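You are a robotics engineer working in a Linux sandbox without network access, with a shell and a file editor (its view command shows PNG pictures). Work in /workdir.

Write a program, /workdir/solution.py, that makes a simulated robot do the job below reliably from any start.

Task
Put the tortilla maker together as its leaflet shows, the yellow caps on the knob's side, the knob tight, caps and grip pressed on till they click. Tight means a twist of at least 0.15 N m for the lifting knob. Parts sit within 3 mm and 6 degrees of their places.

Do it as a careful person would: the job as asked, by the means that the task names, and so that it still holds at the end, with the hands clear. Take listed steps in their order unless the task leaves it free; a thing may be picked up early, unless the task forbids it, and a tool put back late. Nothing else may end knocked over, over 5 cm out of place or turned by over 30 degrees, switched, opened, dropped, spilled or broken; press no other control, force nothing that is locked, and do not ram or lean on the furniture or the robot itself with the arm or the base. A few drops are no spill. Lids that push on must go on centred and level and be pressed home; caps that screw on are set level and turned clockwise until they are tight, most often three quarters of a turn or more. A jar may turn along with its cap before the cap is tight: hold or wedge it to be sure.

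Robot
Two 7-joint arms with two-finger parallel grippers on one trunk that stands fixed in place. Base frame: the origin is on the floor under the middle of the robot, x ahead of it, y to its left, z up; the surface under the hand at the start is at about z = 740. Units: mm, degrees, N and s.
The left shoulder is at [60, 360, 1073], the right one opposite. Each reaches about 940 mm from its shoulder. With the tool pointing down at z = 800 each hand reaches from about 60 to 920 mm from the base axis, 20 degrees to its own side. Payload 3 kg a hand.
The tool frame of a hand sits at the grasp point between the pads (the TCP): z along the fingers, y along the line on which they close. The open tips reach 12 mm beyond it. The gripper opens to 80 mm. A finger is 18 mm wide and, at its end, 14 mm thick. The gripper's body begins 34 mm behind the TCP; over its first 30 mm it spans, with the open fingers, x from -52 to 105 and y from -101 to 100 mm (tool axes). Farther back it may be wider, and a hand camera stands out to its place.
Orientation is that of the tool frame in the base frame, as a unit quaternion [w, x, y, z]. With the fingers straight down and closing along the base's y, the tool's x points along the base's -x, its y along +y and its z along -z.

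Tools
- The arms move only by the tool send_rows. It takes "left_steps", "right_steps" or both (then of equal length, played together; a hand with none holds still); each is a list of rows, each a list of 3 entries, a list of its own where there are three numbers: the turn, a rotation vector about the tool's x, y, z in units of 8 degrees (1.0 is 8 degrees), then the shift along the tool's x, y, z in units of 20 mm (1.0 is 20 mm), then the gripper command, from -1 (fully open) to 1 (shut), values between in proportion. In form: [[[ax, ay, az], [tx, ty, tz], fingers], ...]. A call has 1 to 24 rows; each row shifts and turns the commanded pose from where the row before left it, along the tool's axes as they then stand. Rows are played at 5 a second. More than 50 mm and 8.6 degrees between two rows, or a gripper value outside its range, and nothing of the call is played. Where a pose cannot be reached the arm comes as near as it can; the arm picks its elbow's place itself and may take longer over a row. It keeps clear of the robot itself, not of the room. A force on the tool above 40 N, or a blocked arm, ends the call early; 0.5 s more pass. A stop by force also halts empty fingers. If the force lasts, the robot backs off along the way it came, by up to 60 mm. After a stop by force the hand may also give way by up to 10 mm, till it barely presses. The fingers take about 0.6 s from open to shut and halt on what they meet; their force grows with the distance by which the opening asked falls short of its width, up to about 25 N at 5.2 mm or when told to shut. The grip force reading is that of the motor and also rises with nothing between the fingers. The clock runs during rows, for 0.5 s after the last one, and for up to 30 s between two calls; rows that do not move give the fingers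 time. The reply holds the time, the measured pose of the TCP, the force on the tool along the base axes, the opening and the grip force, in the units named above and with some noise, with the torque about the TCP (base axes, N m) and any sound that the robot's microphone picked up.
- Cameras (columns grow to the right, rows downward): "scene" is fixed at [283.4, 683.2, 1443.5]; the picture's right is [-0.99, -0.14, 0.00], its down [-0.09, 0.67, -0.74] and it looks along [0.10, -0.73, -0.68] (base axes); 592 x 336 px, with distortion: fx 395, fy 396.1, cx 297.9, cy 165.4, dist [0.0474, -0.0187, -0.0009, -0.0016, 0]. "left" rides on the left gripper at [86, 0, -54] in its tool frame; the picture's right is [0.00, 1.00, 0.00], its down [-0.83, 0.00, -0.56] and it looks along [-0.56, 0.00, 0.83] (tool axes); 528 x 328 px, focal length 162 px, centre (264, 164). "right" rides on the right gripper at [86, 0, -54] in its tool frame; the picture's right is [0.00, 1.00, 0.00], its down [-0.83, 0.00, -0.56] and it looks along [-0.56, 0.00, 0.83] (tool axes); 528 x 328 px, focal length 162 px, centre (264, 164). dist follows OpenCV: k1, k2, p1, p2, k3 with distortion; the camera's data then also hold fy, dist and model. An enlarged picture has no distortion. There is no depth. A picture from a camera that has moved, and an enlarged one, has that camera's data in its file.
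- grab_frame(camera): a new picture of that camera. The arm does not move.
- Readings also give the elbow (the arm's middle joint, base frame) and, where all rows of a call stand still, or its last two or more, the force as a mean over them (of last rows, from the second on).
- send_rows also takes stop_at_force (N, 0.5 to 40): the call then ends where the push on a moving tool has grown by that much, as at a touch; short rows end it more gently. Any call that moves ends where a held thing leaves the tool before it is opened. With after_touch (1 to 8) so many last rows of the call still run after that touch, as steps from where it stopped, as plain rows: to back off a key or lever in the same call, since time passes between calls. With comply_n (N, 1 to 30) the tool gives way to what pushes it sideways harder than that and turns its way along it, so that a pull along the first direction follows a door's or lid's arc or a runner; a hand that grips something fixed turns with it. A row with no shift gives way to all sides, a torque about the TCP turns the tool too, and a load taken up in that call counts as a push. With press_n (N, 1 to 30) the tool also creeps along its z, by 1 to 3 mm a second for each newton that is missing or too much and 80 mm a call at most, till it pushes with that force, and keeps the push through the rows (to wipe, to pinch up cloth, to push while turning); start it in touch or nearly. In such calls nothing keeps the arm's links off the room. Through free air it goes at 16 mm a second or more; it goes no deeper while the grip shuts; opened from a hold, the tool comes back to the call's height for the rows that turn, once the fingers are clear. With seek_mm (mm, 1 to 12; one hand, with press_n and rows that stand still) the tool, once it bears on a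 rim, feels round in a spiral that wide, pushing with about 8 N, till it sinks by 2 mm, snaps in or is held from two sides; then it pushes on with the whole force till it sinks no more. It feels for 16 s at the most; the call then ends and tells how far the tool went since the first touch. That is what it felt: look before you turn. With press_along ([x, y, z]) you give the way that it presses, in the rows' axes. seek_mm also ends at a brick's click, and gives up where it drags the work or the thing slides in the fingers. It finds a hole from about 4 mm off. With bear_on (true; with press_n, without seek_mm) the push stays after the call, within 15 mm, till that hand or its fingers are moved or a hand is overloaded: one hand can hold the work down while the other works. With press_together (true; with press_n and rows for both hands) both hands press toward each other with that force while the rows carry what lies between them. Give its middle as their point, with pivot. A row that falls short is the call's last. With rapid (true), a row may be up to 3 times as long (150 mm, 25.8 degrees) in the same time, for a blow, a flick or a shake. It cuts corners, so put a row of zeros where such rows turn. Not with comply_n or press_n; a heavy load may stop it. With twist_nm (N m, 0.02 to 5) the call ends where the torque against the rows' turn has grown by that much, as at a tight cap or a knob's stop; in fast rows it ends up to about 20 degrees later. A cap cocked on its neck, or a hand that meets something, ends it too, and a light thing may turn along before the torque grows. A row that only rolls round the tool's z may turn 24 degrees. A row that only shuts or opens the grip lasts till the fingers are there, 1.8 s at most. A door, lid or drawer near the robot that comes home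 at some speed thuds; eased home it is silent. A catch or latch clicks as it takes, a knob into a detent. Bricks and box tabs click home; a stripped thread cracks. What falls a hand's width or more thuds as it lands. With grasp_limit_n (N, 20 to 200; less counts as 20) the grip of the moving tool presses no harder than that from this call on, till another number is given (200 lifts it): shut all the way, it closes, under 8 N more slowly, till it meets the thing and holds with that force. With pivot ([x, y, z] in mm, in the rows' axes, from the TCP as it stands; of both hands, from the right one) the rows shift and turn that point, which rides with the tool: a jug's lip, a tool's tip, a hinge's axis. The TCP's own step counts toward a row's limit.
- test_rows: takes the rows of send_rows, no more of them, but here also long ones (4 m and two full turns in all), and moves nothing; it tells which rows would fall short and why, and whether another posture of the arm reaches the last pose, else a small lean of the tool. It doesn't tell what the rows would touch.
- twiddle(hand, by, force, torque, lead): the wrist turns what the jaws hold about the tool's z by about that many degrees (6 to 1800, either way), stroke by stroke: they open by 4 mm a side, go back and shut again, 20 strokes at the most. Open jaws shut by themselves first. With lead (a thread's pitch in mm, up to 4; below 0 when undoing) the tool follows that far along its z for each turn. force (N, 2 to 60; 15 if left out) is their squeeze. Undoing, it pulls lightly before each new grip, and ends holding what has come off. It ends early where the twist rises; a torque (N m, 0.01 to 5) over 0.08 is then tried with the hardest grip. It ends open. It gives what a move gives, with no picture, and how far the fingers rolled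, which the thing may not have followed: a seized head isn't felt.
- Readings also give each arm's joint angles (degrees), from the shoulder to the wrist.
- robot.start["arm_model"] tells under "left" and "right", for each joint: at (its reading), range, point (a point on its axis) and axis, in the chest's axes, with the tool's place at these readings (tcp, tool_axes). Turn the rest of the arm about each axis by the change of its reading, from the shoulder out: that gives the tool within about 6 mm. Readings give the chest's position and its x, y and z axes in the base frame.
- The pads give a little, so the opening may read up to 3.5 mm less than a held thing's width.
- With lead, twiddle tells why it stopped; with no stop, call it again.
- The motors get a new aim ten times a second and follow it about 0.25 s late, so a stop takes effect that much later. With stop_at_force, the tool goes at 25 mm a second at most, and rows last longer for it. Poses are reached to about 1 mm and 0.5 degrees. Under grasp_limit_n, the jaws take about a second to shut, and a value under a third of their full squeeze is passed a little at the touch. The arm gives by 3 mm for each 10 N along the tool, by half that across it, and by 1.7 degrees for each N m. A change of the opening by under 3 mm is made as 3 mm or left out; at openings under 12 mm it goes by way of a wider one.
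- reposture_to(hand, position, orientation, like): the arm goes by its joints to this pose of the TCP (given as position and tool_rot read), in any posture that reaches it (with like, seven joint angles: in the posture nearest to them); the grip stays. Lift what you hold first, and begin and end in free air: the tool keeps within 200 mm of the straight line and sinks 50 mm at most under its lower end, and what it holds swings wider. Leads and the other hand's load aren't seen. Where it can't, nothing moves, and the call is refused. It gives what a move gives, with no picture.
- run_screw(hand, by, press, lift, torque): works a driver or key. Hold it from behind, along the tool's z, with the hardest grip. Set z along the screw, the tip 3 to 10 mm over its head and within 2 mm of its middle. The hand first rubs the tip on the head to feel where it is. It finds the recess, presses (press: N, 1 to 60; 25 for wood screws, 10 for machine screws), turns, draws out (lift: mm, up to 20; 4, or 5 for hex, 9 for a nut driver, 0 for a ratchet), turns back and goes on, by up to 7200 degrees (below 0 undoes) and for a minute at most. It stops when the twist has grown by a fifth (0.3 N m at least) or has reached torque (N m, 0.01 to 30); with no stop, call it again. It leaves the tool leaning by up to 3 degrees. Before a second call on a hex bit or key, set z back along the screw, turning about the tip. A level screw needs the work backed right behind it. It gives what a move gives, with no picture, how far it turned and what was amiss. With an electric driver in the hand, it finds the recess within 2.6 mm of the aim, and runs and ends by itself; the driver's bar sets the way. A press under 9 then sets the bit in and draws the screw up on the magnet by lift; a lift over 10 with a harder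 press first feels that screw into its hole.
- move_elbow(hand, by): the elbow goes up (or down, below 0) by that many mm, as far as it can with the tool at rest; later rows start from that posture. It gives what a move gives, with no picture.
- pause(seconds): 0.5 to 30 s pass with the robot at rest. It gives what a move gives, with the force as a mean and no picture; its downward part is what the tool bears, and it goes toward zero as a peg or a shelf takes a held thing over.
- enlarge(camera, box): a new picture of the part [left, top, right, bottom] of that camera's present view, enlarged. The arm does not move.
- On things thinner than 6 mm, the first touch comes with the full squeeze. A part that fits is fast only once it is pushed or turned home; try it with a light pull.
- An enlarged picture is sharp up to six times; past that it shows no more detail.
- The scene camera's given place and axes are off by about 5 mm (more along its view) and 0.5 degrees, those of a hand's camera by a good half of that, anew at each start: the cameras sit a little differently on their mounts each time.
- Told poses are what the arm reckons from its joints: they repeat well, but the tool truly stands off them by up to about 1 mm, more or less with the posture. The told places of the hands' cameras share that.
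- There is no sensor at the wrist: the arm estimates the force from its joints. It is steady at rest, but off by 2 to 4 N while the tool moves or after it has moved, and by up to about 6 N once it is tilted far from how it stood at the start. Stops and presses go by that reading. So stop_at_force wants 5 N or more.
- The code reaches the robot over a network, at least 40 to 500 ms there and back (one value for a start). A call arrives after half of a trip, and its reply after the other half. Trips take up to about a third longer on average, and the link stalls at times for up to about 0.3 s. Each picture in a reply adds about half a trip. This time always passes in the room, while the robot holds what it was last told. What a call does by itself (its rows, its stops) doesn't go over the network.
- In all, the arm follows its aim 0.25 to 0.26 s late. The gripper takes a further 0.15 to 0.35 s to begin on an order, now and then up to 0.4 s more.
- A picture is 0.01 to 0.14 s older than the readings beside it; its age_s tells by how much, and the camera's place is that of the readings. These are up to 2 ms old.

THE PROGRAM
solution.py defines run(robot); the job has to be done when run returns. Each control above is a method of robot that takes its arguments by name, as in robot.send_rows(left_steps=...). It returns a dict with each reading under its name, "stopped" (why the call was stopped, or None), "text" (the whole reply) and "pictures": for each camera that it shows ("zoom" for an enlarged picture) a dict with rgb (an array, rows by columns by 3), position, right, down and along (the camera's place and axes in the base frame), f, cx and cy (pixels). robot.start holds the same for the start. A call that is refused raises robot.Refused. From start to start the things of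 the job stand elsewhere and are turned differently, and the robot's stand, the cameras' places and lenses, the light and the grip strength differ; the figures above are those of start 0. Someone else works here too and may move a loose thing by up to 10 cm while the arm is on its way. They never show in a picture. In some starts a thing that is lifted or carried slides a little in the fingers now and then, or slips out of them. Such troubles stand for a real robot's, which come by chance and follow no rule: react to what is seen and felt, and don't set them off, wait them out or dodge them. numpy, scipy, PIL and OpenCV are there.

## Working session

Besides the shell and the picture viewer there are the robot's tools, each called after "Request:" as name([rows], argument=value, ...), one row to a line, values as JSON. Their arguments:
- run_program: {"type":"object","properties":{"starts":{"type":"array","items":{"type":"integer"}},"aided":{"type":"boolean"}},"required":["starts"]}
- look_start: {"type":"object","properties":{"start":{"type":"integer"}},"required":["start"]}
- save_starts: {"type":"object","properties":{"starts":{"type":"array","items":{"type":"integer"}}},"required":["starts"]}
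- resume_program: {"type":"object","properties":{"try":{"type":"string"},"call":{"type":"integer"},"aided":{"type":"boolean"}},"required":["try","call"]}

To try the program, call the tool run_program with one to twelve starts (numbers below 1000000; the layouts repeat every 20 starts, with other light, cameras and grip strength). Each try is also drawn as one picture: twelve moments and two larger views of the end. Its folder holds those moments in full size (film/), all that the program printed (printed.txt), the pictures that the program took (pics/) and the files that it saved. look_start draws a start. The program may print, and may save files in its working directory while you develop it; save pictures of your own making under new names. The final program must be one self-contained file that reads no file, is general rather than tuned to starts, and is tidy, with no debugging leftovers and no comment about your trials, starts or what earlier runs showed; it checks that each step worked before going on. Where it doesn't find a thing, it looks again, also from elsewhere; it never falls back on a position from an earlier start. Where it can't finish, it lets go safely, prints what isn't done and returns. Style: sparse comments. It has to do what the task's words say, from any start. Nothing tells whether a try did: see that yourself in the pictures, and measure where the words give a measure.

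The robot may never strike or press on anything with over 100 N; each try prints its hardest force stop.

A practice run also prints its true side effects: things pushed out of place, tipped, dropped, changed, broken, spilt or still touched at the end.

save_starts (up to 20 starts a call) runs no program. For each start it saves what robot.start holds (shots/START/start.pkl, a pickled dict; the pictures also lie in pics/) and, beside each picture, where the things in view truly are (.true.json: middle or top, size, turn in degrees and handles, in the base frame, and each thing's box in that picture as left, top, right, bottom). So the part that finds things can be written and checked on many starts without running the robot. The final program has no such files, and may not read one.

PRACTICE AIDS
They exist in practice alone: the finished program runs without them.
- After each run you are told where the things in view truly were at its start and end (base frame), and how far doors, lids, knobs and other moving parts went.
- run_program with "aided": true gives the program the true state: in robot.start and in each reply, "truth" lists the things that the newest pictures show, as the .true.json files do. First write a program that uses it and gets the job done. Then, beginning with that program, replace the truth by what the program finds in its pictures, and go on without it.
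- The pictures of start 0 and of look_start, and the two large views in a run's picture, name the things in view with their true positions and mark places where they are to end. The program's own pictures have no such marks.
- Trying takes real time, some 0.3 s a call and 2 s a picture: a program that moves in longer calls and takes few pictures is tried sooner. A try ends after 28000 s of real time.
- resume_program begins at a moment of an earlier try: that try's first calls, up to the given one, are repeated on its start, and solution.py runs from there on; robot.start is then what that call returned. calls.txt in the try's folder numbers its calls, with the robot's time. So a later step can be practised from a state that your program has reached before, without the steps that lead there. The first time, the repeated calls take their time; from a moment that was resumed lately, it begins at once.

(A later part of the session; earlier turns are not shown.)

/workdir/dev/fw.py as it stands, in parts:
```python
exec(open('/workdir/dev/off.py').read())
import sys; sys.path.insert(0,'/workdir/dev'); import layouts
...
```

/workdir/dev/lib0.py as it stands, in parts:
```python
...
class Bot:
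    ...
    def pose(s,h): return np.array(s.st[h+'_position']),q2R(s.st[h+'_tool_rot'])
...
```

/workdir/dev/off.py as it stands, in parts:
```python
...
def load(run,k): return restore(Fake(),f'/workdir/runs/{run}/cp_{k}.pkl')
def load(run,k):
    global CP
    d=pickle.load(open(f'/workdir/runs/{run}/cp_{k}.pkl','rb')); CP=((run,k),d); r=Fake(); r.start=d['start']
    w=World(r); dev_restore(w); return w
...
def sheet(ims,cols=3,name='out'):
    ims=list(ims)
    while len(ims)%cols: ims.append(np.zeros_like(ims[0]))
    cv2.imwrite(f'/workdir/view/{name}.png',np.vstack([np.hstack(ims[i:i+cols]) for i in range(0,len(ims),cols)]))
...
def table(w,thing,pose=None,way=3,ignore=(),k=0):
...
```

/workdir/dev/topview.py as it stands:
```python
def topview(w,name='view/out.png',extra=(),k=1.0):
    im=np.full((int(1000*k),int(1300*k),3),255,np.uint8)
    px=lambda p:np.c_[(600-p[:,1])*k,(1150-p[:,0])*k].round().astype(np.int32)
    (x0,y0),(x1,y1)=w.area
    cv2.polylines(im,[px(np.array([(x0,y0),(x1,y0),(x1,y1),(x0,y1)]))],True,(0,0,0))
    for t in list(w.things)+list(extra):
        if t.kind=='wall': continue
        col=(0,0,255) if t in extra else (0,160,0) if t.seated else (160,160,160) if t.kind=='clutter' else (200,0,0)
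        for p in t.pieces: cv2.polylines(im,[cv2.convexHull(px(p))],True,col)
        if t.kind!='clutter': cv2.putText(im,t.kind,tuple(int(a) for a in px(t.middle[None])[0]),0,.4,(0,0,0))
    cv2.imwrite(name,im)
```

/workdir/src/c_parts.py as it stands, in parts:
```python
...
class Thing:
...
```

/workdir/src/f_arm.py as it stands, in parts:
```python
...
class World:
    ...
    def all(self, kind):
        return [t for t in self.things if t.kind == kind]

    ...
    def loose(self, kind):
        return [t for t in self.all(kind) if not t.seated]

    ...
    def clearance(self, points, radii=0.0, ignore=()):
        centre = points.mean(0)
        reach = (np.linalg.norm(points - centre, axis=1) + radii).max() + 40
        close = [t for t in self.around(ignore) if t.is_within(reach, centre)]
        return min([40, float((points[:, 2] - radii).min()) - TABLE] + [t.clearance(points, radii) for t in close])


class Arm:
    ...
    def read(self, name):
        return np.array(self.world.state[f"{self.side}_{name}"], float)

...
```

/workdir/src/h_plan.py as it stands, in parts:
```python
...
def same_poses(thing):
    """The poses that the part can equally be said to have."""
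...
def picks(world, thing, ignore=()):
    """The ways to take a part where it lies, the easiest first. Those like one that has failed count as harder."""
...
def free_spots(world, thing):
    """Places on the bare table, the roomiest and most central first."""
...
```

Request:
run_program(starts=[143,144,146,127,128,130,132,135,136,137,138,129])

```text
start 143: the program ran to its end; ended at 1357 s after 978 calls; force stops 0; side effects: none; picture: runs/044_start143/film.png
truly, at the start (base frame, mm): tortilla maker base middle [429.0, -115.0, 752.0], turned -95.0 degrees; press liner middle [553.0, -341.0, 751.0], turned 90.0 degrees; short press post middle [324.0, 47.0, 777.0], turned 178.0 degrees; short press post middle [289.0, 115.0, 773.0], turned 21.0 degrees; tall press post middle [270.0, 198.0, 785.0], turned 125.0 degrees; tall press post middle [485.0, 291.0, 785.0], turned 91.0 degrees; pressing plate middle [503.0, 116.0, 762.0], turned -89.0 degrees; press lever middle [514.0, 230.0, 751.0], turned -90.0 degrees; hinge pin middle [337.0, -296.0, 755.0], turned 1.0 degrees; hinge pin middle [377.0, -296.0, 755.0], turned 1.0 degrees; lifting knob middle [273.0, -441.0, 754.0], turned 70.0 degrees; pin cap middle [336.0, -387.0, 755.0], turned 0.0 degrees; pin cap middle [376.0, -386.0, 755.0], turned 0.0 degrees; lever grip middle [418.0, -334.0, 759.0], turned 0.0 degrees; pin rest middle [379.0, -334.0, 747.0], turned -90.0 degrees; tortilla maker leaflet middle [763.0, -129.0, 873.0], turned -96.0 degrees
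truly, at the end (base frame, mm): tortilla maker base middle [427.0, -117.0, 752.0], turned -96.0 degrees; press liner middle [425.0, -130.0, 771.0], turned -95.0 degrees; short press post middle [526.0, -153.0, 781.0], turned -96.0 degrees; short press post middle [532.0, -102.0, 781.0], turned -96.0 degrees; tall press post middle [322.0, -133.0, 793.0], turned 84.0 degrees; tall press post middle [327.0, -81.0, 793.0], turned 84.0 degrees; pressing plate middle [441.0, -119.0, 786.0], turned -96.0 degrees; press lever middle [442.0, -119.0, 820.0], turned -96.0 degrees; hinge pin middle [325.0, -105.0, 820.0], turned -6.0 degrees; hinge pin middle [529.0, -125.0, 796.0], turned 175.0 degrees; lifting knob middle [370.0, -166.0, 798.0], turned -83.0 degrees; pin cap middle [320.0, -153.0, 820.0], turned 174.0 degrees; pin cap middle [524.0, -173.0, 797.0], turned -7.0 degrees; lever grip middle [581.0, -133.0, 820.0], turned 84.0 degrees; red tape gun middle [455.0, 467.0, 769.0], turned 5.0 degrees

start 144: the program ran to its end; ended at 1077 s after 866 calls; force stops 0; side effects: none; picture: runs/044_start144/film.png
truly, at the start (base frame, mm): tortilla maker base middle [537.0, -55.0, 752.0], turned -91.0 degrees; press liner middle [606.0, -281.0, 751.0], turned 0.0 degrees; short press post middle [377.0, -66.0, 773.0], turned 67.0 degrees; short press post middle [341.0, 308.0, 773.0], turned 114.0 degrees; tall press post middle [364.0, -18.0, 785.0], turned 12.0 degrees; tall press post middle [609.0, 403.0, 785.0], turned -69.0 degrees; pressing plate middle [540.0, 142.0, 762.0], turned -94.0 degrees; press lever middle [614.0, 280.0, 751.0], turned -82.0 degrees; hinge pin middle [382.0, -294.0, 755.0], turned -13.0 degrees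; hinge pin middle [421.0, -304.0, 755.0], turned -13.0 degrees; lifting knob middle [614.0, -420.0, 754.0], turned 85.0 degrees; pin cap middle [398.0, -392.0, 755.0], turned -14.0 degrees; lever grip middle [452.0, -351.0, 759.0], turned -14.0 degrees; pin rest middle [413.0, -342.0, 747.0], turned -104.0 degrees; tortilla maker leaflet middle [837.0, -36.0, 873.0], turned -90.0 degrees; post holder middle [380.0, 147.0, 750.0], turned -90.0 degrees
truly, at the end (base frame, mm): tortilla maker base middle [537.0, -55.0, 752.0], turned -91.0 degrees; press liner middle [537.0, -69.0, 771.0], turned -91.0 degrees; short press post middle [641.0, -31.0, 781.0], turned 89.0 degrees; short press post middle [640.0, -83.0, 781.0], turned 89.0 degrees; tall press post middle [434.0, -80.0, 793.0], turned 89.0 degrees; tall press post middle [435.0, -28.0, 793.0], turned -91.0 degrees; pressing plate middle [553.0, -56.0, 786.0], turned -91.0 degrees; press lever middle [553.0, -56.0, 820.0], turned -91.0 degrees; hinge pin middle [640.0, -55.0, 796.0], turned -180.0 degrees; hinge pin middle [435.0, -50.0, 820.0], turned 179.0 degrees; lifting knob middle [486.0, -110.0, 798.0], turned 169.0 degrees; pin cap middle [434.0, -99.0, 820.0], turned 179.0 degrees; pin cap middle [639.0, -103.0, 797.0], turned -3.0 degrees; lever grip middle [693.0, -59.0, 820.0], turned 89.0 degrees
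truly, parts that move: brown carton right wall turns from 90 (shut) to 0 (open) degrees: 2 at the start, 2 to 2 on the way, 2 at the end; brown carton right top flap turns from 90 (shut) to 0 (open) degrees: -0 at the start, -0 to -0 on the way, -0 at the end

start 146: the program ran to its end; ended at 705 s after 584 calls; force stops 0; side effects: none; picture: runs/044_start146/film.png
truly, at the start (base frame, mm): tortilla maker base middle [509.0, -61.0, 752.0], turned 89.0 degrees; press liner middle [643.0, -316.0, 751.0], turned -93.0 degrees; short press post middle [429.0, 328.0, 773.0], turned -139.0 degrees; short press post middle [500.0, 248.0, 755.0], turned 94.0 degrees; tall press post middle [374.0, 133.0, 785.0], turned -174.0 degrees; tall press post middle [630.0, 349.0, 785.0], turned -38.0 degrees; pressing plate middle [621.0, 139.0, 762.0], turned -101.0 degrees; press lever middle [608.0, 281.0, 751.0], turned -86.0 degrees; hinge pin middle [410.0, -298.0, 755.0], turned -3.0 degrees; hinge pin middle [450.0, -300.0, 755.0], turned -3.0 degrees; lifting knob middle [721.0, -453.0, 754.0], turned 81.0 degrees; pin cap middle [404.0, -388.0, 755.0], turned -3.0 degrees; pin cap middle [444.0, -390.0, 755.0], turned -3.0 degrees; lever grip middle [489.0, -341.0, 759.0], turned -3.0 degrees; pin rest middle [450.0, -339.0, 747.0], turned -93.0 degrees; tortilla maker leaflet middle [859.0, -3.0, 873.0], turned -90.0 degrees
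truly, at the end (base frame, mm): tortilla maker base middle [509.0, -61.0, 752.0], turned 89.0 degrees; press liner middle [509.0, -47.0, 771.0], turned 89.0 degrees; short press post middle [406.0, -34.0, 781.0], turned -91.0 degrees; short press post middle [491.0, 224.0, 755.0], turned 82.0 degrees; tall press post middle [374.0, 133.0, 785.0], turned -174.0 degrees; tall press post middle [630.0, 349.0, 785.0], turned -38.0 degrees; pressing plate middle [621.0, 139.0, 762.0], turned -101.0 degrees; press lever middle [607.0, 281.0, 751.0], turned -86.0 degrees; hinge pin middle [410.0, -298.0, 755.0], turned -3.0 degrees; hinge pin middle [450.0, -300.0, 755.0], turned -3.0 degrees; lifting knob middle [721.0, -453.0, 754.0], turned 81.0 degrees; pin cap middle [404.0, -388.0, 755.0], turned -3.0 degrees; pin cap middle [444.0, -390.0, 755.0], turned -3.0 degrees; lever grip middle [489.0, -341.0, 759.0], turned -3.0 degrees
171 no way to bring the short post to its place
230 no way to bring the short post to its place
289 no way to bring the short post to its place
348 no way to bring the short post to its place
406 no way to bring the short post to its place
465 no way to bring the short post to its place
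523 no way to bring the short post to its place
581 no way to bring the short post to its place
Stopped, because no way to bring the short post to its place. Not done: the second short post, the first tall post, the second tall post, drawing the base into reach, the plate, the plate's pin, the knob, straightening the plate, the lever, the lever's pin, the first cap, the second cap, the grip, straightening the lever.

start 127: the program ran to its end; ended at 1165 s after 940 calls; force stops 0; side effects: none; picture: runs/044_start127/film.png
truly, at the start (base frame, mm): tortilla maker base middle [654.0, -82.0, 752.0], turned -83.0 degrees; press liner middle [735.0, -284.0, 751.0], turned -90.0 degrees; short press post middle [476.0, -142.0, 773.0], turned 66.0 degrees; short press post middle [617.0, 384.0, 773.0], turned 31.0 degrees; tall press post middle [450.0, 287.0, 785.0], turned 23.0 degrees; tall press post middle [451.0, 72.0, 785.0], turned 145.0 degrees; pressing plate middle [708.0, 144.0, 762.0], turned 177.0 degrees; press lever middle [747.0, 294.0, 751.0], turned -94.0 degrees; hinge pin middle [498.0, -306.0, 755.0], turned 17.0 degrees; hinge pin middle [536.0, -294.0, 755.0], turned 17.0 degrees; lifting knob middle [802.0, -403.0, 754.0], turned 39.0 degrees; pin cap middle [523.0, -393.0, 755.0], turned 17.0 degrees; pin cap middle [561.0, -381.0, 755.0], turned 17.0 degrees; lever grip middle [587.0, -319.0, 759.0], turned 17.0 degrees; post holder middle [530.0, 147.0, 750.0], turned -90.0 degrees; pin rest middle [549.0, -330.0, 747.0], turned -73.0 degrees
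truly, at the end (base frame, mm): tortilla maker base middle [635.0, -86.0, 752.0], turned -81.0 degrees; press liner middle [638.0, -100.0, 771.0], turned -81.0 degrees; short press post middle [732.0, -44.0, 781.0], turned 99.0 degrees; short press post middle [741.0, -96.0, 781.0], turned -82.0 degrees; tall press post middle [537.0, -128.0, 793.0], turned -81.0 degrees; tall press post middle [529.0, -76.0, 793.0], turned 99.0 degrees; pressing plate middle [650.0, -84.0, 786.0], turned -82.0 degrees; press lever middle [651.0, -84.0, 820.0], turned -81.0 degrees; hinge pin middle [736.0, -67.0, 796.0], turned 8.0 degrees; hinge pin middle [533.0, -99.0, 820.0], turned 9.0 degrees; lifting knob middle [593.0, -148.0, 798.0], turned -44.0 degrees; pin cap middle [541.0, -147.0, 820.0], turned -171.0 degrees; pin cap middle [744.0, -115.0, 797.0], turned 8.0 degrees; lever grip middle [789.0, -62.0, 820.0], turned 99.0 degrees
819 something has been moved

start 128: the program ran to its end; ended at 1245 s after 874 calls; force stops 0; side effects: none; picture: runs/044_start128/film.png
truly, at the start (base frame, mm): tortilla maker base middle [746.0, -76.0, 752.0], turned -89.0 degrees; press liner middle [813.0, -342.0, 751.0], turned -90.0 degrees; short press post middle [560.0, -176.0, 773.0], turned 171.0 degrees; short press post middle [822.0, 328.0, 773.0], turned -142.0 degrees; tall press post middle [596.0, 301.0, 785.0], turned -58.0 degrees; tall press post middle [684.0, 141.0, 758.0], turned 3.0 degrees; pressing plate middle [832.0, 118.0, 762.0], turned -87.0 degrees; press lever middle [851.0, 273.0, 751.0], turned -91.0 degrees; hinge pin middle [624.0, -313.0, 755.0], turned 1.0 degrees; hinge pin middle [664.0, -312.0, 755.0], turned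 1.0 degrees; lifting knob middle [922.0, -359.0, 754.0], turned 117.0 degrees; pin cap middle [624.0, -403.0, 755.0], turned 1.0 degrees; pin cap middle [664.0, -403.0, 755.0], turned 1.0 degrees; lever grip middle [705.0, -350.0, 759.0], turned 1.0 degrees; post holder middle [612.0, 134.0, 750.0], turned -98.0 degrees; pin rest middle [666.0, -351.0, 747.0], turned -89.0 degrees
truly, at the end (base frame, mm): tortilla maker base middle [657.0, -77.0, 752.0], turned -90.0 degrees; press liner middle [658.0, -91.0, 771.0], turned -90.0 degrees; short press post middle [760.0, -104.0, 781.0], turned -90.0 degrees; short press post middle [760.0, -52.0, 781.0], turned 90.0 degrees; tall press post middle [554.0, -51.0, 793.0], turned -90.0 degrees; tall press post middle [554.0, -103.0, 793.0], turned -90.0 degrees; pressing plate middle [673.0, -78.0, 786.0], turned -90.0 degrees; press lever middle [673.0, -78.0, 820.0], turned -90.0 degrees; hinge pin middle [555.0, -74.0, 820.0], turned 0.0 degrees; hinge pin middle [760.0, -75.0, 796.0], turned 0.0 degrees; lifting knob middle [607.0, -133.0, 798.0], turned -104.0 degrees; pin cap middle [554.0, -123.0, 820.0], turned -1.0 degrees; pin cap middle [760.0, -124.0, 796.0], turned 0.0 degrees; lever grip middle [813.0, -78.0, 820.0], turned 90.0 degrees

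start 130: the program ran to its end; ended at 1408 s after 1106 calls; force stops 0; side effects: none; picture: runs/044_start130/film.png
truly, at the start (base frame, mm): tortilla maker base middle [530.0, -171.0, 752.0], turned -94.0 degrees; press liner middle [620.0, -393.0, 751.0], turned 101.0 degrees; short press post middle [323.0, 11.0, 773.0], turned 37.0 degrees; short press post middle [322.0, 80.0, 773.0], turned 176.0 degrees; tall press post middle [328.0, -145.0, 785.0], turned -91.0 degrees; tall press post middle [347.0, -98.0, 785.0], turned -8.0 degrees; pressing plate middle [571.0, 45.0, 762.0], turned -81.0 degrees; press lever middle [574.0, 209.0, 751.0], turned -87.0 degrees; hinge pin middle [407.0, -352.0, 755.0], turned -1.0 degrees; hinge pin middle [447.0, -353.0, 755.0], turned -1.0 degrees; lifting knob middle [410.0, -549.0, 754.0], turned 168.0 degrees; pin cap middle [403.0, -443.0, 755.0], turned -2.0 degrees; pin cap middle [443.0, -444.0, 755.0], turned -2.0 degrees; lever grip middle [487.0, -393.0, 759.0], turned -2.0 degrees; post holder middle [380.0, 47.0, 750.0], turned -90.0 degrees; pin rest middle [448.0, -392.0, 747.0], turned -92.0 degrees
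truly, at the end (base frame, mm): tortilla maker base middle [530.0, -172.0, 752.0], turned -94.0 degrees; press liner middle [529.0, -186.0, 771.0], turned -94.0 degrees; short press post middle [630.0, -206.0, 781.0], turned -94.0 degrees; short press post middle [634.0, -154.0, 781.0], turned 86.0 degrees; tall press post middle [429.0, -138.0, 793.0], turned -94.0 degrees; tall press post middle [425.0, -190.0, 793.0], turned -94.0 degrees; pressing plate middle [544.0, -173.0, 786.0], turned -94.0 degrees; press lever middle [545.0, -173.0, 820.0], turned -95.0 degrees; hinge pin middle [632.0, -178.0, 797.0], turned -5.0 degrees; hinge pin middle [428.0, -162.0, 820.0], turned -5.0 degrees; lifting knob middle [475.0, -223.0, 798.0], turned -86.0 degrees; pin cap middle [424.0, -210.0, 820.0], turned 175.0 degrees; pin cap middle [628.0, -226.0, 797.0], turned -5.0 degrees; lever grip middle [684.0, -184.0, 820.0], turned 86.0 degrees; red tape gun middle [505.0, 417.0, 769.0], turned 5.0 degrees
truly, parts that move: brown carton right bottom flap turns from 90 (shut) to 0 (open) degrees: -0 at the start, -0 to -0 on the way, -0 at the end; brown carton right wall turns from 90 (shut) to 0 (open) degrees: 2 at the start, 2 to 2 on the way, 2 at the end
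142 the short post slipped out of the fingers
202 the short post does not lie as it did

start 132: the program ran to its end; ended at 1205 s after 1001 calls; force stops 0; side effects: none; picture: runs/044_start132/film.png
truly, at the start (base frame, mm): tortilla maker base middle [714.0, -121.0, 752.0], turned -101.0 degrees; press liner middle [733.0, -350.0, 751.0], turned -68.0 degrees; short press post middle [526.0, -25.0, 773.0], turned -130.0 degrees; short press post middle [659.0, 305.0, 773.0], turned -150.0 degrees; tall press post middle [595.0, 26.0, 785.0], turned 140.0 degrees; tall press post middle [512.0, 264.0, 755.0], turned 1.0 degrees; pressing plate middle [762.0, 123.0, 762.0], turned -92.0 degrees; press lever middle [748.0, 237.0, 751.0], turned -90.0 degrees; hinge pin middle [516.0, -313.0, 755.0], turned 0.0 degrees; hinge pin middle [556.0, -313.0, 755.0], turned 0.0 degrees; lifting knob middle [891.0, -438.0, 754.0], turned 46.0 degrees; pin cap middle [514.0, -403.0, 755.0], turned -1.0 degrees; pin cap middle [554.0, -404.0, 755.0], turned -1.0 degrees; lever grip middle [597.0, -352.0, 759.0], turned -1.0 degrees; pin rest middle [558.0, -352.0, 747.0], turned -91.0 degrees; post holder middle [535.0, 104.0, 750.0], turned -87.0 degrees
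truly, at the end (base frame, mm): tortilla maker base middle [634.0, -118.0, 752.0], turned -103.0 degrees; press liner middle [632.0, -131.0, 771.0], turned -103.0 degrees; short press post middle [729.0, -166.0, 781.0], turned -103.0 degrees; short press post middle [741.0, -115.0, 781.0], turned 77.0 degrees; tall press post middle [540.0, -70.0, 793.0], turned -103.0 degrees; tall press post middle [528.0, -121.0, 793.0], turned 77.0 degrees; pressing plate middle [650.0, -121.0, 786.0], turned -103.0 degrees; press lever middle [649.0, -123.0, 820.0], turned -103.0 degrees; hinge pin middle [736.0, -138.0, 796.0], turned -13.0 degrees; hinge pin middle [534.0, -93.0, 820.0], turned 167.0 degrees; lifting knob middle [574.0, -160.0, 798.0], turned 161.0 degrees; pin cap middle [524.0, -141.0, 820.0], turned -13.0 degrees; pin cap middle [725.0, -185.0, 796.0], turned -13.0 degrees; lever grip middle [786.0, -153.0, 820.0], turned 77.0 degrees

start 135: the program ran to its end; ended at 1315 s after 911 calls; force stops 0; side effects: none; picture: runs/044_start135/film.png
truly, at the start (base frame, mm): tortilla maker base middle [667.0, -90.0, 752.0], turned -89.0 degrees; press liner middle [731.0, -293.0, 751.0], turned -77.0 degrees; short press post middle [456.0, 80.0, 773.0], turned -67.0 degrees; short press post middle [586.0, 269.0, 773.0], turned -79.0 degrees; tall press post middle [473.0, -84.0, 785.0], turned 171.0 degrees; tall press post middle [488.0, -15.0, 785.0], turned -4.0 degrees; pressing plate middle [740.0, 118.0, 762.0], turned -99.0 degrees; press lever middle [792.0, 301.0, 751.0], turned -83.0 degrees; hinge pin middle [479.0, -281.0, 755.0], turned 12.0 degrees; hinge pin middle [518.0, -273.0, 755.0], turned 12.0 degrees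; lifting knob middle [668.0, -440.0, 754.0], turned -163.0 degrees; pin cap middle [495.0, -370.0, 755.0], turned 11.0 degrees; pin cap middle [535.0, -362.0, 755.0], turned 11.0 degrees; lever grip middle [566.0, -303.0, 759.0], turned 11.0 degrees; post holder middle [530.0, 147.0, 750.0], turned -90.0 degrees; red tape gun middle [655.0, 517.0, 769.0], turned 5.0 degrees
truly, at the end (base frame, mm): tortilla maker base middle [640.0, -91.0, 752.0], turned -89.0 degrees; press liner middle [640.0, -105.0, 771.0], turned -89.0 degrees; short press post middle [743.0, -116.0, 781.0], turned -89.0 degrees; short press post middle [742.0, -64.0, 781.0], turned -89.0 degrees; tall press post middle [537.0, -118.0, 793.0], turned 91.0 degrees; tall press post middle [537.0, -66.0, 793.0], turned -89.0 degrees; pressing plate middle [655.0, -91.0, 786.0], turned -89.0 degrees; press lever middle [656.0, -91.0, 820.0], turned -90.0 degrees; hinge pin middle [742.0, -87.0, 796.0], turned 0.0 degrees; hinge pin middle [537.0, -90.0, 820.0], turned 1.0 degrees; lifting knob middle [590.0, -146.0, 798.0], turned -70.0 degrees; pin cap middle [538.0, -138.0, 820.0], turned 1.0 degrees; pin cap middle [743.0, -136.0, 796.0], turned 0.0 degrees; lever grip middle [796.0, -90.0, 820.0], turned 90.0 degrees

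start 136: the program ran to its end; ended at 1359 s after 884 calls; force stops 0; side effects: none; picture: runs/044_start136/film.png
truly, at the start (base frame, mm): tortilla maker base middle [670.0, -78.0, 752.0], turned -90.0 degrees; press liner middle [734.0, -386.0, 751.0], turned -175.0 degrees; short press post middle [612.0, 79.0, 750.0], turned 17.0 degrees; short press post middle [475.0, 46.0, 773.0], turned 124.0 degrees; tall press post middle [491.0, 163.0, 785.0], turned 133.0 degrees; tall press post middle [510.0, -47.0, 785.0], turned 100.0 degrees; pressing plate middle [754.0, 118.0, 762.0], turned -89.0 degrees; press lever middle [768.0, 304.0, 751.0], turned -115.0 degrees; hinge pin middle [517.0, -249.0, 755.0], turned 4.0 degrees; hinge pin middle [557.0, -247.0, 755.0], turned 4.0 degrees; lifting knob middle [475.0, -481.0, 754.0], turned 32.0 degrees; pin cap middle [522.0, -340.0, 755.0], turned 4.0 degrees; pin cap middle [562.0, -337.0, 755.0], turned 4.0 degrees; lever grip middle [601.0, -283.0, 759.0], turned 4.0 degrees; pin rest middle [562.0, -285.0, 747.0], turned -86.0 degrees; post holder middle [552.0, 134.0, 750.0], turned -88.0 degrees
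truly, at the end (base frame, mm): tortilla maker base middle [636.0, -78.0, 752.0], turned -90.0 degrees; press liner middle [636.0, -91.0, 771.0], turned -90.0 degrees; short press post middle [739.0, -104.0, 781.0], turned 90.0 degrees; short press post middle [739.0, -52.0, 781.0], turned 90.0 degrees; tall press post middle [533.0, -52.0, 793.0], turned 90.0 degrees; tall press post middle [533.0, -104.0, 793.0], turned 90.0 degrees; pressing plate middle [651.0, -79.0, 786.0], turned -90.0 degrees; press lever middle [651.0, -77.0, 820.0], turned -90.0 degrees; hinge pin middle [739.0, -75.0, 796.0], turned -1.0 degrees; hinge pin middle [533.0, -75.0, 820.0], turned 0.0 degrees; lifting knob middle [585.0, -134.0, 798.0], turned 125.0 degrees; pin cap middle [533.0, -124.0, 820.0], turned 0.0 degrees; pin cap middle [739.0, -124.0, 797.0], turned -2.0 degrees; lever grip middle [791.0, -78.0, 820.0], turned 90.0 degrees

start 137: the program ran to its end; ended at 1514 s after 1175 calls; force stops 1, the hardest at 40 N; side effects: none; picture: runs/044_start137/film.png
truly, at the start (base frame, mm): tortilla maker base middle [396.0, -76.0, 752.0], turned -95.0 degrees; press liner middle [537.0, -383.0, 751.0], turned -105.0 degrees; short press post middle [579.0, -72.0, 773.0], turned -95.0 degrees; short press post middle [205.0, 260.0, 773.0], turned -98.0 degrees; tall press post middle [217.0, 41.0, 785.0], turned -59.0 degrees; tall press post middle [601.0, 356.0, 785.0], turned -47.0 degrees; pressing plate middle [497.0, 154.0, 762.0], turned -98.0 degrees; press lever middle [331.0, 324.0, 751.0], turned -89.0 degrees; hinge pin middle [293.0, -265.0, 755.0], turned -6.0 degrees; hinge pin middle [333.0, -270.0, 755.0], turned -6.0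 degrees; lifting knob middle [230.0, -164.0, 754.0], turned 155.0 degrees; pin cap middle [281.0, -355.0, 755.0], turned -7.0 degrees; pin cap middle [321.0, -360.0, 755.0], turned -7.0 degrees; lever grip middle [369.0, -313.0, 759.0], turned -7.0 degrees; pin rest middle [330.0, -308.0, 747.0], turned -97.0 degrees; tortilla maker leaflet middle [743.0, -33.0, 873.0], turned -89.0 degrees
truly, at the end (base frame, mm): tortilla maker base middle [393.0, -76.0, 752.0], turned -94.0 degrees; press liner middle [392.0, -91.0, 771.0], turned -94.0 degrees; short press post middle [498.0, -58.0, 781.0], turned 86.0 degrees; short press post middle [494.0, -110.0, 781.0], turned 86.0 degrees; tall press post middle [289.0, -94.0, 793.0], turned -94.0 degrees; tall press post middle [293.0, -42.0, 793.0], turned -94.0 degrees; pressing plate middle [408.0, -78.0, 786.0], turned -94.0 degrees; press lever middle [409.0, -77.0, 820.0], turned -95.0 degrees; hinge pin middle [291.0, -66.0, 820.0], turned 176.0 degrees; hinge pin middle [495.0, -81.0, 796.0], turned -5.0 degrees; lifting knob middle [338.0, -127.0, 798.0], turned -23.0 degrees; pin cap middle [492.0, -129.0, 796.0], turned -5.0 degrees; pin cap middle [287.0, -114.0, 820.0], turned 175.0 degrees; lever grip middle [548.0, -88.0, 820.0], turned 86.0 degrees
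192 the fingers missed the short post
768 the pin slipped out of the fingers
893 the pin is not in its place

start 138: the program ran to its end; ended at 1755 s after 1065 calls; force stops 0; side effects: none; picture: runs/044_start138/film.png
truly, at the start (base frame, mm): tortilla maker base middle [631.0, -56.0, 752.0], turned 92.0 degrees; press liner middle [741.0, -256.0, 751.0], turned -82.0 degrees; short press post middle [465.0, 102.0, 773.0], turned -131.0 degrees; short press post middle [775.0, 356.0, 773.0], turned 178.0 degrees; tall press post middle [807.0, -114.0, 785.0], turned -144.0 degrees; pressing plate middle [691.0, 166.0, 762.0], turned -94.0 degrees; press lever middle [698.0, 287.0, 751.0], turned -90.0 degrees; hinge pin middle [516.0, -245.0, 755.0], turned 9.0 degrees; hinge pin middle [555.0, -240.0, 755.0], turned 9.0 degrees; lifting knob middle [686.0, -414.0, 754.0], turned -32.0 degrees; pin cap middle [527.0, -335.0, 755.0], turned 8.0 degrees; pin cap middle [567.0, -330.0, 755.0], turned 8.0 degrees; lever grip middle [602.0, -272.0, 759.0], turned 8.0 degrees; pin rest middle [563.0, -278.0, 747.0], turned -82.0 degrees; post holder middle [530.0, 147.0, 750.0], turned -90.0 degrees; red tape gun middle [655.0, 517.0, 769.0], turned 5.0 degrees
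truly, at the end (base frame, mm): tortilla maker base middle [632.0, -58.0, 752.0], turned 93.0 degrees; press liner middle [631.0, -44.0, 771.0], turned 94.0 degrees; short press post middle [528.0, -38.0, 781.0], turned 93.0 degrees; short press post middle [531.0, -90.0, 781.0], turned 93.0 degrees; tall press post middle [736.0, -77.0, 793.0], turned -87.0 degrees; tall press post middle [733.0, -25.0, 793.0], turned 93.0 degrees; pressing plate middle [616.0, -58.0, 786.0], turned 93.0 degrees; press lever middle [616.0, -58.0, 820.0], turned 93.0 degrees; hinge pin middle [530.0, -66.0, 796.0], turned -177.0 degrees; hinge pin middle [734.0, -54.0, 820.0], turned -177.0 degrees; lifting knob middle [679.0, 1.0, 798.0], turned 52.0 degrees; pin cap middle [526.0, -18.0, 796.0], turned 4.0 degrees; pin cap middle [731.0, -5.0, 820.0], turned -176.0 degrees; lever grip middle [477.0, -67.0, 820.0], turned 93.0 degrees
truly, parts that move: brown carton right top flap turns from 90 (shut) to 0 (open) degrees: -0 at the start, -0 to -0 on the way, -0 at the end
751 the cap slipped out of the fingers
811 the cap does not lie as it did

start 129: the program ran to its end; ended at 1291 s after 943 calls; force stops 0; side effects: none; picture: runs/044_start129/film.png
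truly, at the start (base frame, mm): tortilla maker base middle [751.0, -105.0, 752.0], turned -90.0 degrees; press liner middle [786.0, -290.0, 751.0], turned -175.0 degrees; short press post middle [534.0, -165.0, 773.0], turned -10.0 degrees; short press post middle [590.0, -132.0, 773.0], turned 142.0 degrees; tall press post middle [528.0, 38.0, 785.0], turned 155.0 degrees; tall press post middle [647.0, 328.0, 785.0], turned -77.0 degrees; pressing plate middle [764.0, 117.0, 762.0], turned -93.0 degrees; press lever middle [751.0, 235.0, 751.0], turned -89.0 degrees; hinge pin middle [539.0, -319.0, 755.0], turned 13.0 degrees; hinge pin middle [578.0, -310.0, 755.0], turned 13.0 degrees; lifting knob middle [833.0, -429.0, 754.0], turned 74.0 degrees; pin cap middle [558.0, -407.0, 755.0], turned 12.0 degrees; pin cap middle [597.0, -399.0, 755.0], turned 12.0 degrees; lever grip middle [627.0, -339.0, 759.0], turned 13.0 degrees; post holder middle [580.0, 97.0, 750.0], turned -90.0 degrees; pin rest middle [588.0, -347.0, 747.0], turned -78.0 degrees
truly, at the end (base frame, mm): tortilla maker base middle [636.0, -107.0, 752.0], turned -92.0 degrees; press liner middle [636.0, -120.0, 771.0], turned -91.0 degrees; short press post middle [739.0, -84.0, 781.0], turned -92.0 degrees; short press post middle [738.0, -136.0, 781.0], turned -92.0 degrees; tall press post middle [532.0, -130.0, 793.0], turned 88.0 degrees; tall press post middle [534.0, -78.0, 793.0], turned -92.0 degrees; pressing plate middle [651.0, -108.0, 786.0], turned -92.0 degrees; press lever middle [651.0, -108.0, 820.0], turned -91.0 degrees; hinge pin middle [738.0, -107.0, 796.0], turned -3.0 degrees; hinge pin middle [533.0, -101.0, 820.0], turned -2.0 degrees; lifting knob middle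 [584.0, -161.0, 798.0], turned -57.0 degrees; pin cap middle [531.0, -150.0, 820.0], turned -2.0 degrees; pin cap middle [737.0, -156.0, 797.0], turned -3.0 degrees; lever grip middle [791.0, -111.0, 820.0], turned 89.0 degrees
148 the right arm did not arrive (None)
```

```bash
cd /workdir && grep -n "rake\|found\|gone\|FAILED\|advance\|CHECKPOINT" runs/044_start146/log.txt | cut -c1-190 | sed -n 8,70p; ls runs/044_start146/*.pkl
```

```text
15:[99 110s r172] found ['rest'] rest [ 449.74 -338.71  747.5 ] 0.69
16:[99 110s r218] found ['tall post', 'short post'] short post [429.63 328.86 771.41] 0.88
17:[99 110s r255] found ['tall post', 'short post'] short post [500.66 248.21 752.99] 0.88
18:[99 110s r271] found ['tall post'] tall post [374.02 132.64 785.  ] 0.84
19:[99 110s r291] found ['tall post'] tall post [631.   350.08 783.  ] 0.88
20:[99 110s r308] found ['knob'] knob [ 720.56 -452.68  752.  ] 0.86
21:[99 110s r310] CHECKPOINT 1
24:[106 149s r335] advance [  0.  -0. -25.] moved [  0.2   0.1 -25.1] left -0.10 [-0.7  1.  -0.3] False
28:[121 167s r364] advance [-0.  -0.  -9.5] moved [-0.2  0.2 -9.6] left -0.10 [-1.6  0.6 -1.5] False
30:[132 178s r379] CHECKPOINT 2
34:[140 199s r400] advance [ -0.  -0. -25.] moved [ -0.2  -0.3 -24.9] left 0.10 [ 0.9 -0.6  0.3] False
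39:[158 219s r431] advance [ -0.  -0. -23.] moved [  0.3  -0.2 -19.9] left 3.10 [ 2.3  0.1 -0.5] True
41:[164 224s r436] CHECKPOINT 3
42:[164 224s r436] CHECKPOINT 4
43:[164 224s r447] rake short post [500.66 248.21 754.5 ] [-15.   0.   0.] False left [557.25 248.21 755.5 ] [127.28 127.28  -0.  ]
44:[168 238s r456] advance [ -0.  -0. -30.] moved [ -0.3  -0.3 -30. ] left 0.00 [ 0.6 -0.7  1.2] False
45:[171 242s r458] FAILED Failed('no way to bring the short post to its place') 
56:[171 242s r458] CHECKPOINT f171
58:[224 288s r509] found ['short post'] short post [490.31 248.05 753.15] 0.85
59:[224 288s r512] rake short post [490.31 248.05 754.5 ] [14.49 -3.88  0.  ] False left [435.66 262.7  755.5 ] [-109.58  142.8     0.  ]
60:[227 304s r522] advance [ -0.  -0. -30.] moved [ -0.1  -1.1 -30.3] left -0.30 [1.8 0.4 0.7] False
61:[230 308s r525] FAILED Failed('no way to bring the short post to its place') 
72:[230 308s r525] CHECKPOINT f230
74:[283 354s r579] found ['short post'] short post [499.19 246.84 753.4 ] 0.83
75:[283 354s r585] rake short post [499.19 246.84 754.5 ] [-15.   0.   0.] False left [555.82 246.84 755.5 ] [127.28 127.28  -0.  ]
76:[286 369s r595] advance [ -0.  -0. -30.] moved [  0.5   0.  -29.6] left 0.40 [3.  1.  0.4] False
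77:[289 373s r597] FAILED Failed('no way to bring the short post to its place') 
88:[289 373s r597] CHECKPOINT f289
90:[342 421s r647] found ['short post'] short post [487.82 247.44 753.22] 0.84
91:[342 421s r651] rake short post [487.82 247.44 754.5 ] [14.49 -3.88  0.  ] False left [433.08 262.1  755.5 ] [-109.58  142.8     0.  ]
92:[345 436s r660] advance [ -0.  -0. -30.] moved [  0.2   0.2 -29.5] left 0.50 [ 2.4 -0.3  0.4] False
93:[348 440s r663] FAILED Failed('no way to bring the short post to its place') 
104:[348 440s r663] CHECKPOINT f348
106:[401 485s r716] found ['short post'] short post [496.45 246.48 752.79] 0.87
107:[401 485s r720] rake short post [496.45 246.48 754.5 ] [ -3.88 -14.49   0.  ] True left [496.45 246.48 782.5 ] [142.8  109.58  -0.  ]
109:[403 500s r729] advance [ -0.  -0. -36.] moved [ -0.1   0.3 -30. ] left 6.00 [ 2.3 -1.3 -0.5] True
110:[406 503s r733] FAILED Failed('no way to bring the short post to its place') 
121:[406 503s r733] CHECKPOINT f406
123:[459 551s r778] found ['short post'] short post [493.48 232.93 753.68] 0.83
124:[459 551s r781] rake short post [493.48 232.93 754.5 ] [ 3.88 14.49  0.  ] False left [485.67 203.77 755.5 ] [-109.58  142.8     0.  ]
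125:[462 565s r790] advance [ -0.  -0. -30.] moved [ -0.2   0.2 -30. ] left 0.00 [ 1.9 -0.4 -1.3] False
126:[465 569s r793] FAILED Failed('no way to bring the short post to its place') 
137:[465 569s r793] CHECKPOINT f465
139:[518 618s r840] found ['short post'] short post [496.02 239.88 753.2 ] 0.82
140:[518 618s r843] rake short post [496.02 239.88 754.5 ] [ -3.88 -14.49   0.  ] True left [496.02 239.88 782.5 ] [142.8  109.58  -0.  ]
142:[520 632s r851] advance [ -0.  -0. -36.] moved [  0.4   0.1 -30.4] left 5.60 [ 2.3 -0.1  0.2] True
143:[523 636s r856] FAILED Failed('no way to bring the short post to its place') 
154:[523 636s r856] CHECKPOINT f523
156:[576 681s r902] found ['short post'] short post [494.56 234.54 753.03] 0.86
157:[576 681s r906] rake short post [494.56 234.54 754.5 ] [ -3.88 -14.49   0.  ] True left [494.56 234.54 782.5 ] [142.8  109.58  -0.  ]
159:[578 695s r915] advance [ -0.  -0. -36.] moved [  0.3  -0.2 -30.4] left 5.60 [2.9 0.3 0.3] True
160:[581 699s r919] FAILED Failed('no way to bring the short post to its place') 
171:[581 699s r919] CHECKPOINT f581
runs/044_start146/cp_0.pkl
runs/044_start146/cp_1.pkl
runs/044_start146/cp_2.pkl
runs/044_start146/cp_3.pkl
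runs/044_start146/cp_4.pkl
runs/044_start146/cp_f171.pkl
runs/044_start146/cp_f230.pkl
runs/044_start146/cp_f289.pkl
runs/044_start146/cp_f348.pkl
runs/044_start146/cp_f406.pkl
runs/044_start146/cp_f465.pkl
runs/044_start146/cp_f523.pkl
runs/044_start146/cp_f581.pkl
runs/044_start146/views_224.pkl
runs/044_start146/views_283.pkl
runs/044_start146/views_342.pkl
runs/044_start146/views_401.pkl
runs/044_start146/views_459.pkl
runs/044_start146/views_518.pkl
runs/044_start146/views_576.pkl
runs/044_start146/views_99.pkl
```

View /workdir/runs/044_start146/film.png

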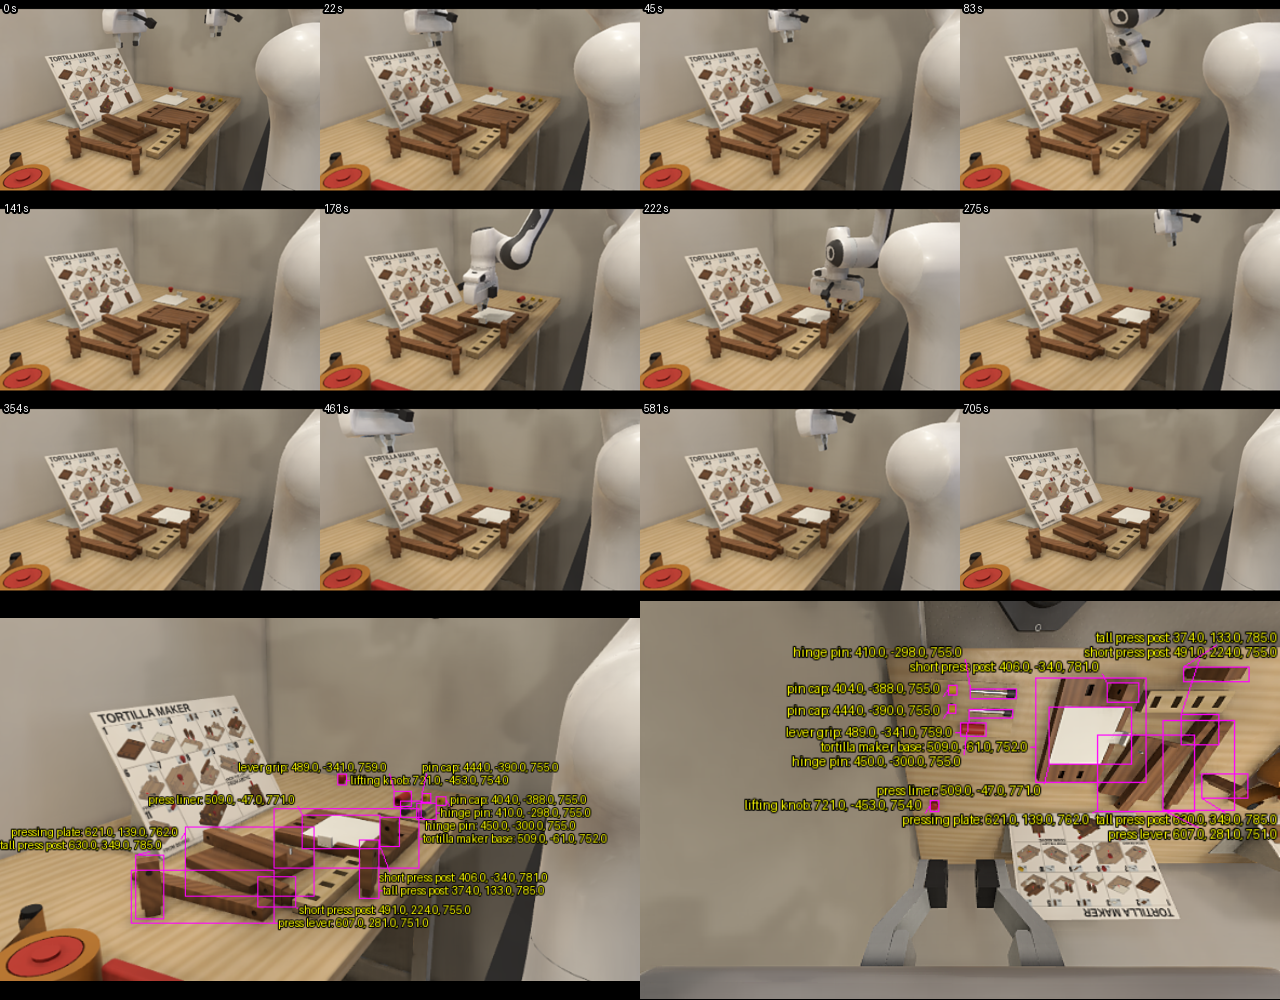

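```bash
cd /workdir && cat > /tmp/a.py <<'E'
exec(open('dev/off.py').read())
ims=[]
for k in (4,'f581'):
    w=load('044_start146',k)
    if k!=4:
        c=[t for t in w.things if t.kind=='clutter' and t.shape.size<100][0]; w.things[w.things.index(c)]=Thing('short post',c.pose)
    p=w.loose('short post')[0]; print(p.pose.round(2)); table(w,p,pose=same_poses(p)[0],k=1,way=8)
    lv=w.all('lever')[0]
    print('picks w/o lever',len(picks(w,p,[lv])),'w/o plate',len(picks(w,p,w.all('plate'))),'lever picks',len(picks(w,lv)),'spots',free_spots(w,lv), lv.clearance(p.points), w.area)
    topview(w); ims.append(cv2.imread('view/out.png')[150:850,50:1200])
sheet(ims,1)
E
python3 /tmp/a.py
```

```text
[[ -0.06  -0.     1.   467.73]
 [  1.    -0.     0.06 246.06]
 [  0.     1.     0.   754.5 ]
 [  0.     0.     0.     1.  ]]
  l 90 30:fing-plate-2 45:fing-lever-11 60:fing-lever-11 75:fing-lever-11 90:fing-lever-10
  l 270 -90:fing-lever-10 -75:fing-lever-11 -60:fing-lever-11 -45:fing-lever-11 -30:fing-plate-2
  r 90 30:ik 45:ik 60:ik 75:fing-lever-11 90:fing-lever-10
  r 270 -90:fing-lever-10 -75:fing-lever-11 -60:ik -45:ik -30:ik
picks w/o lever 52 w/o plate 0 lever picks 44 spots [] 0.5373044965524514 [[ 338 -520]
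 [ 852  520]]
[[  0.14  -0.     0.99 461.91]
 [  0.99  -0.    -0.14 239.32]
 [  0.     1.     0.   754.5 ]
 [  0.     0.     0.     1.  ]]
  l 90 30:fing-lever-7 45:fing-lever-5 60:fing-lever-4 75:fing-lever-5 90:fing-lever-4
  l 270 -90:fing-lever-4 -75:fing-lever-5 -60:fing-lever-4 -45:fing-lever-5 -30:fing-lever-7
  r 90 30:ik 45:ik 60:ik 75:fing-lever-5 90:fing-lever-4
  r 270 -90:fing-lever-4 -75:fing-lever-5 -60:ik -45:ik -30:ik
picks w/o lever 74 w/o plate 0 lever picks 50 spots [] 10.47505088394334 [[ 338 -520]
 [ 852  520]]
```

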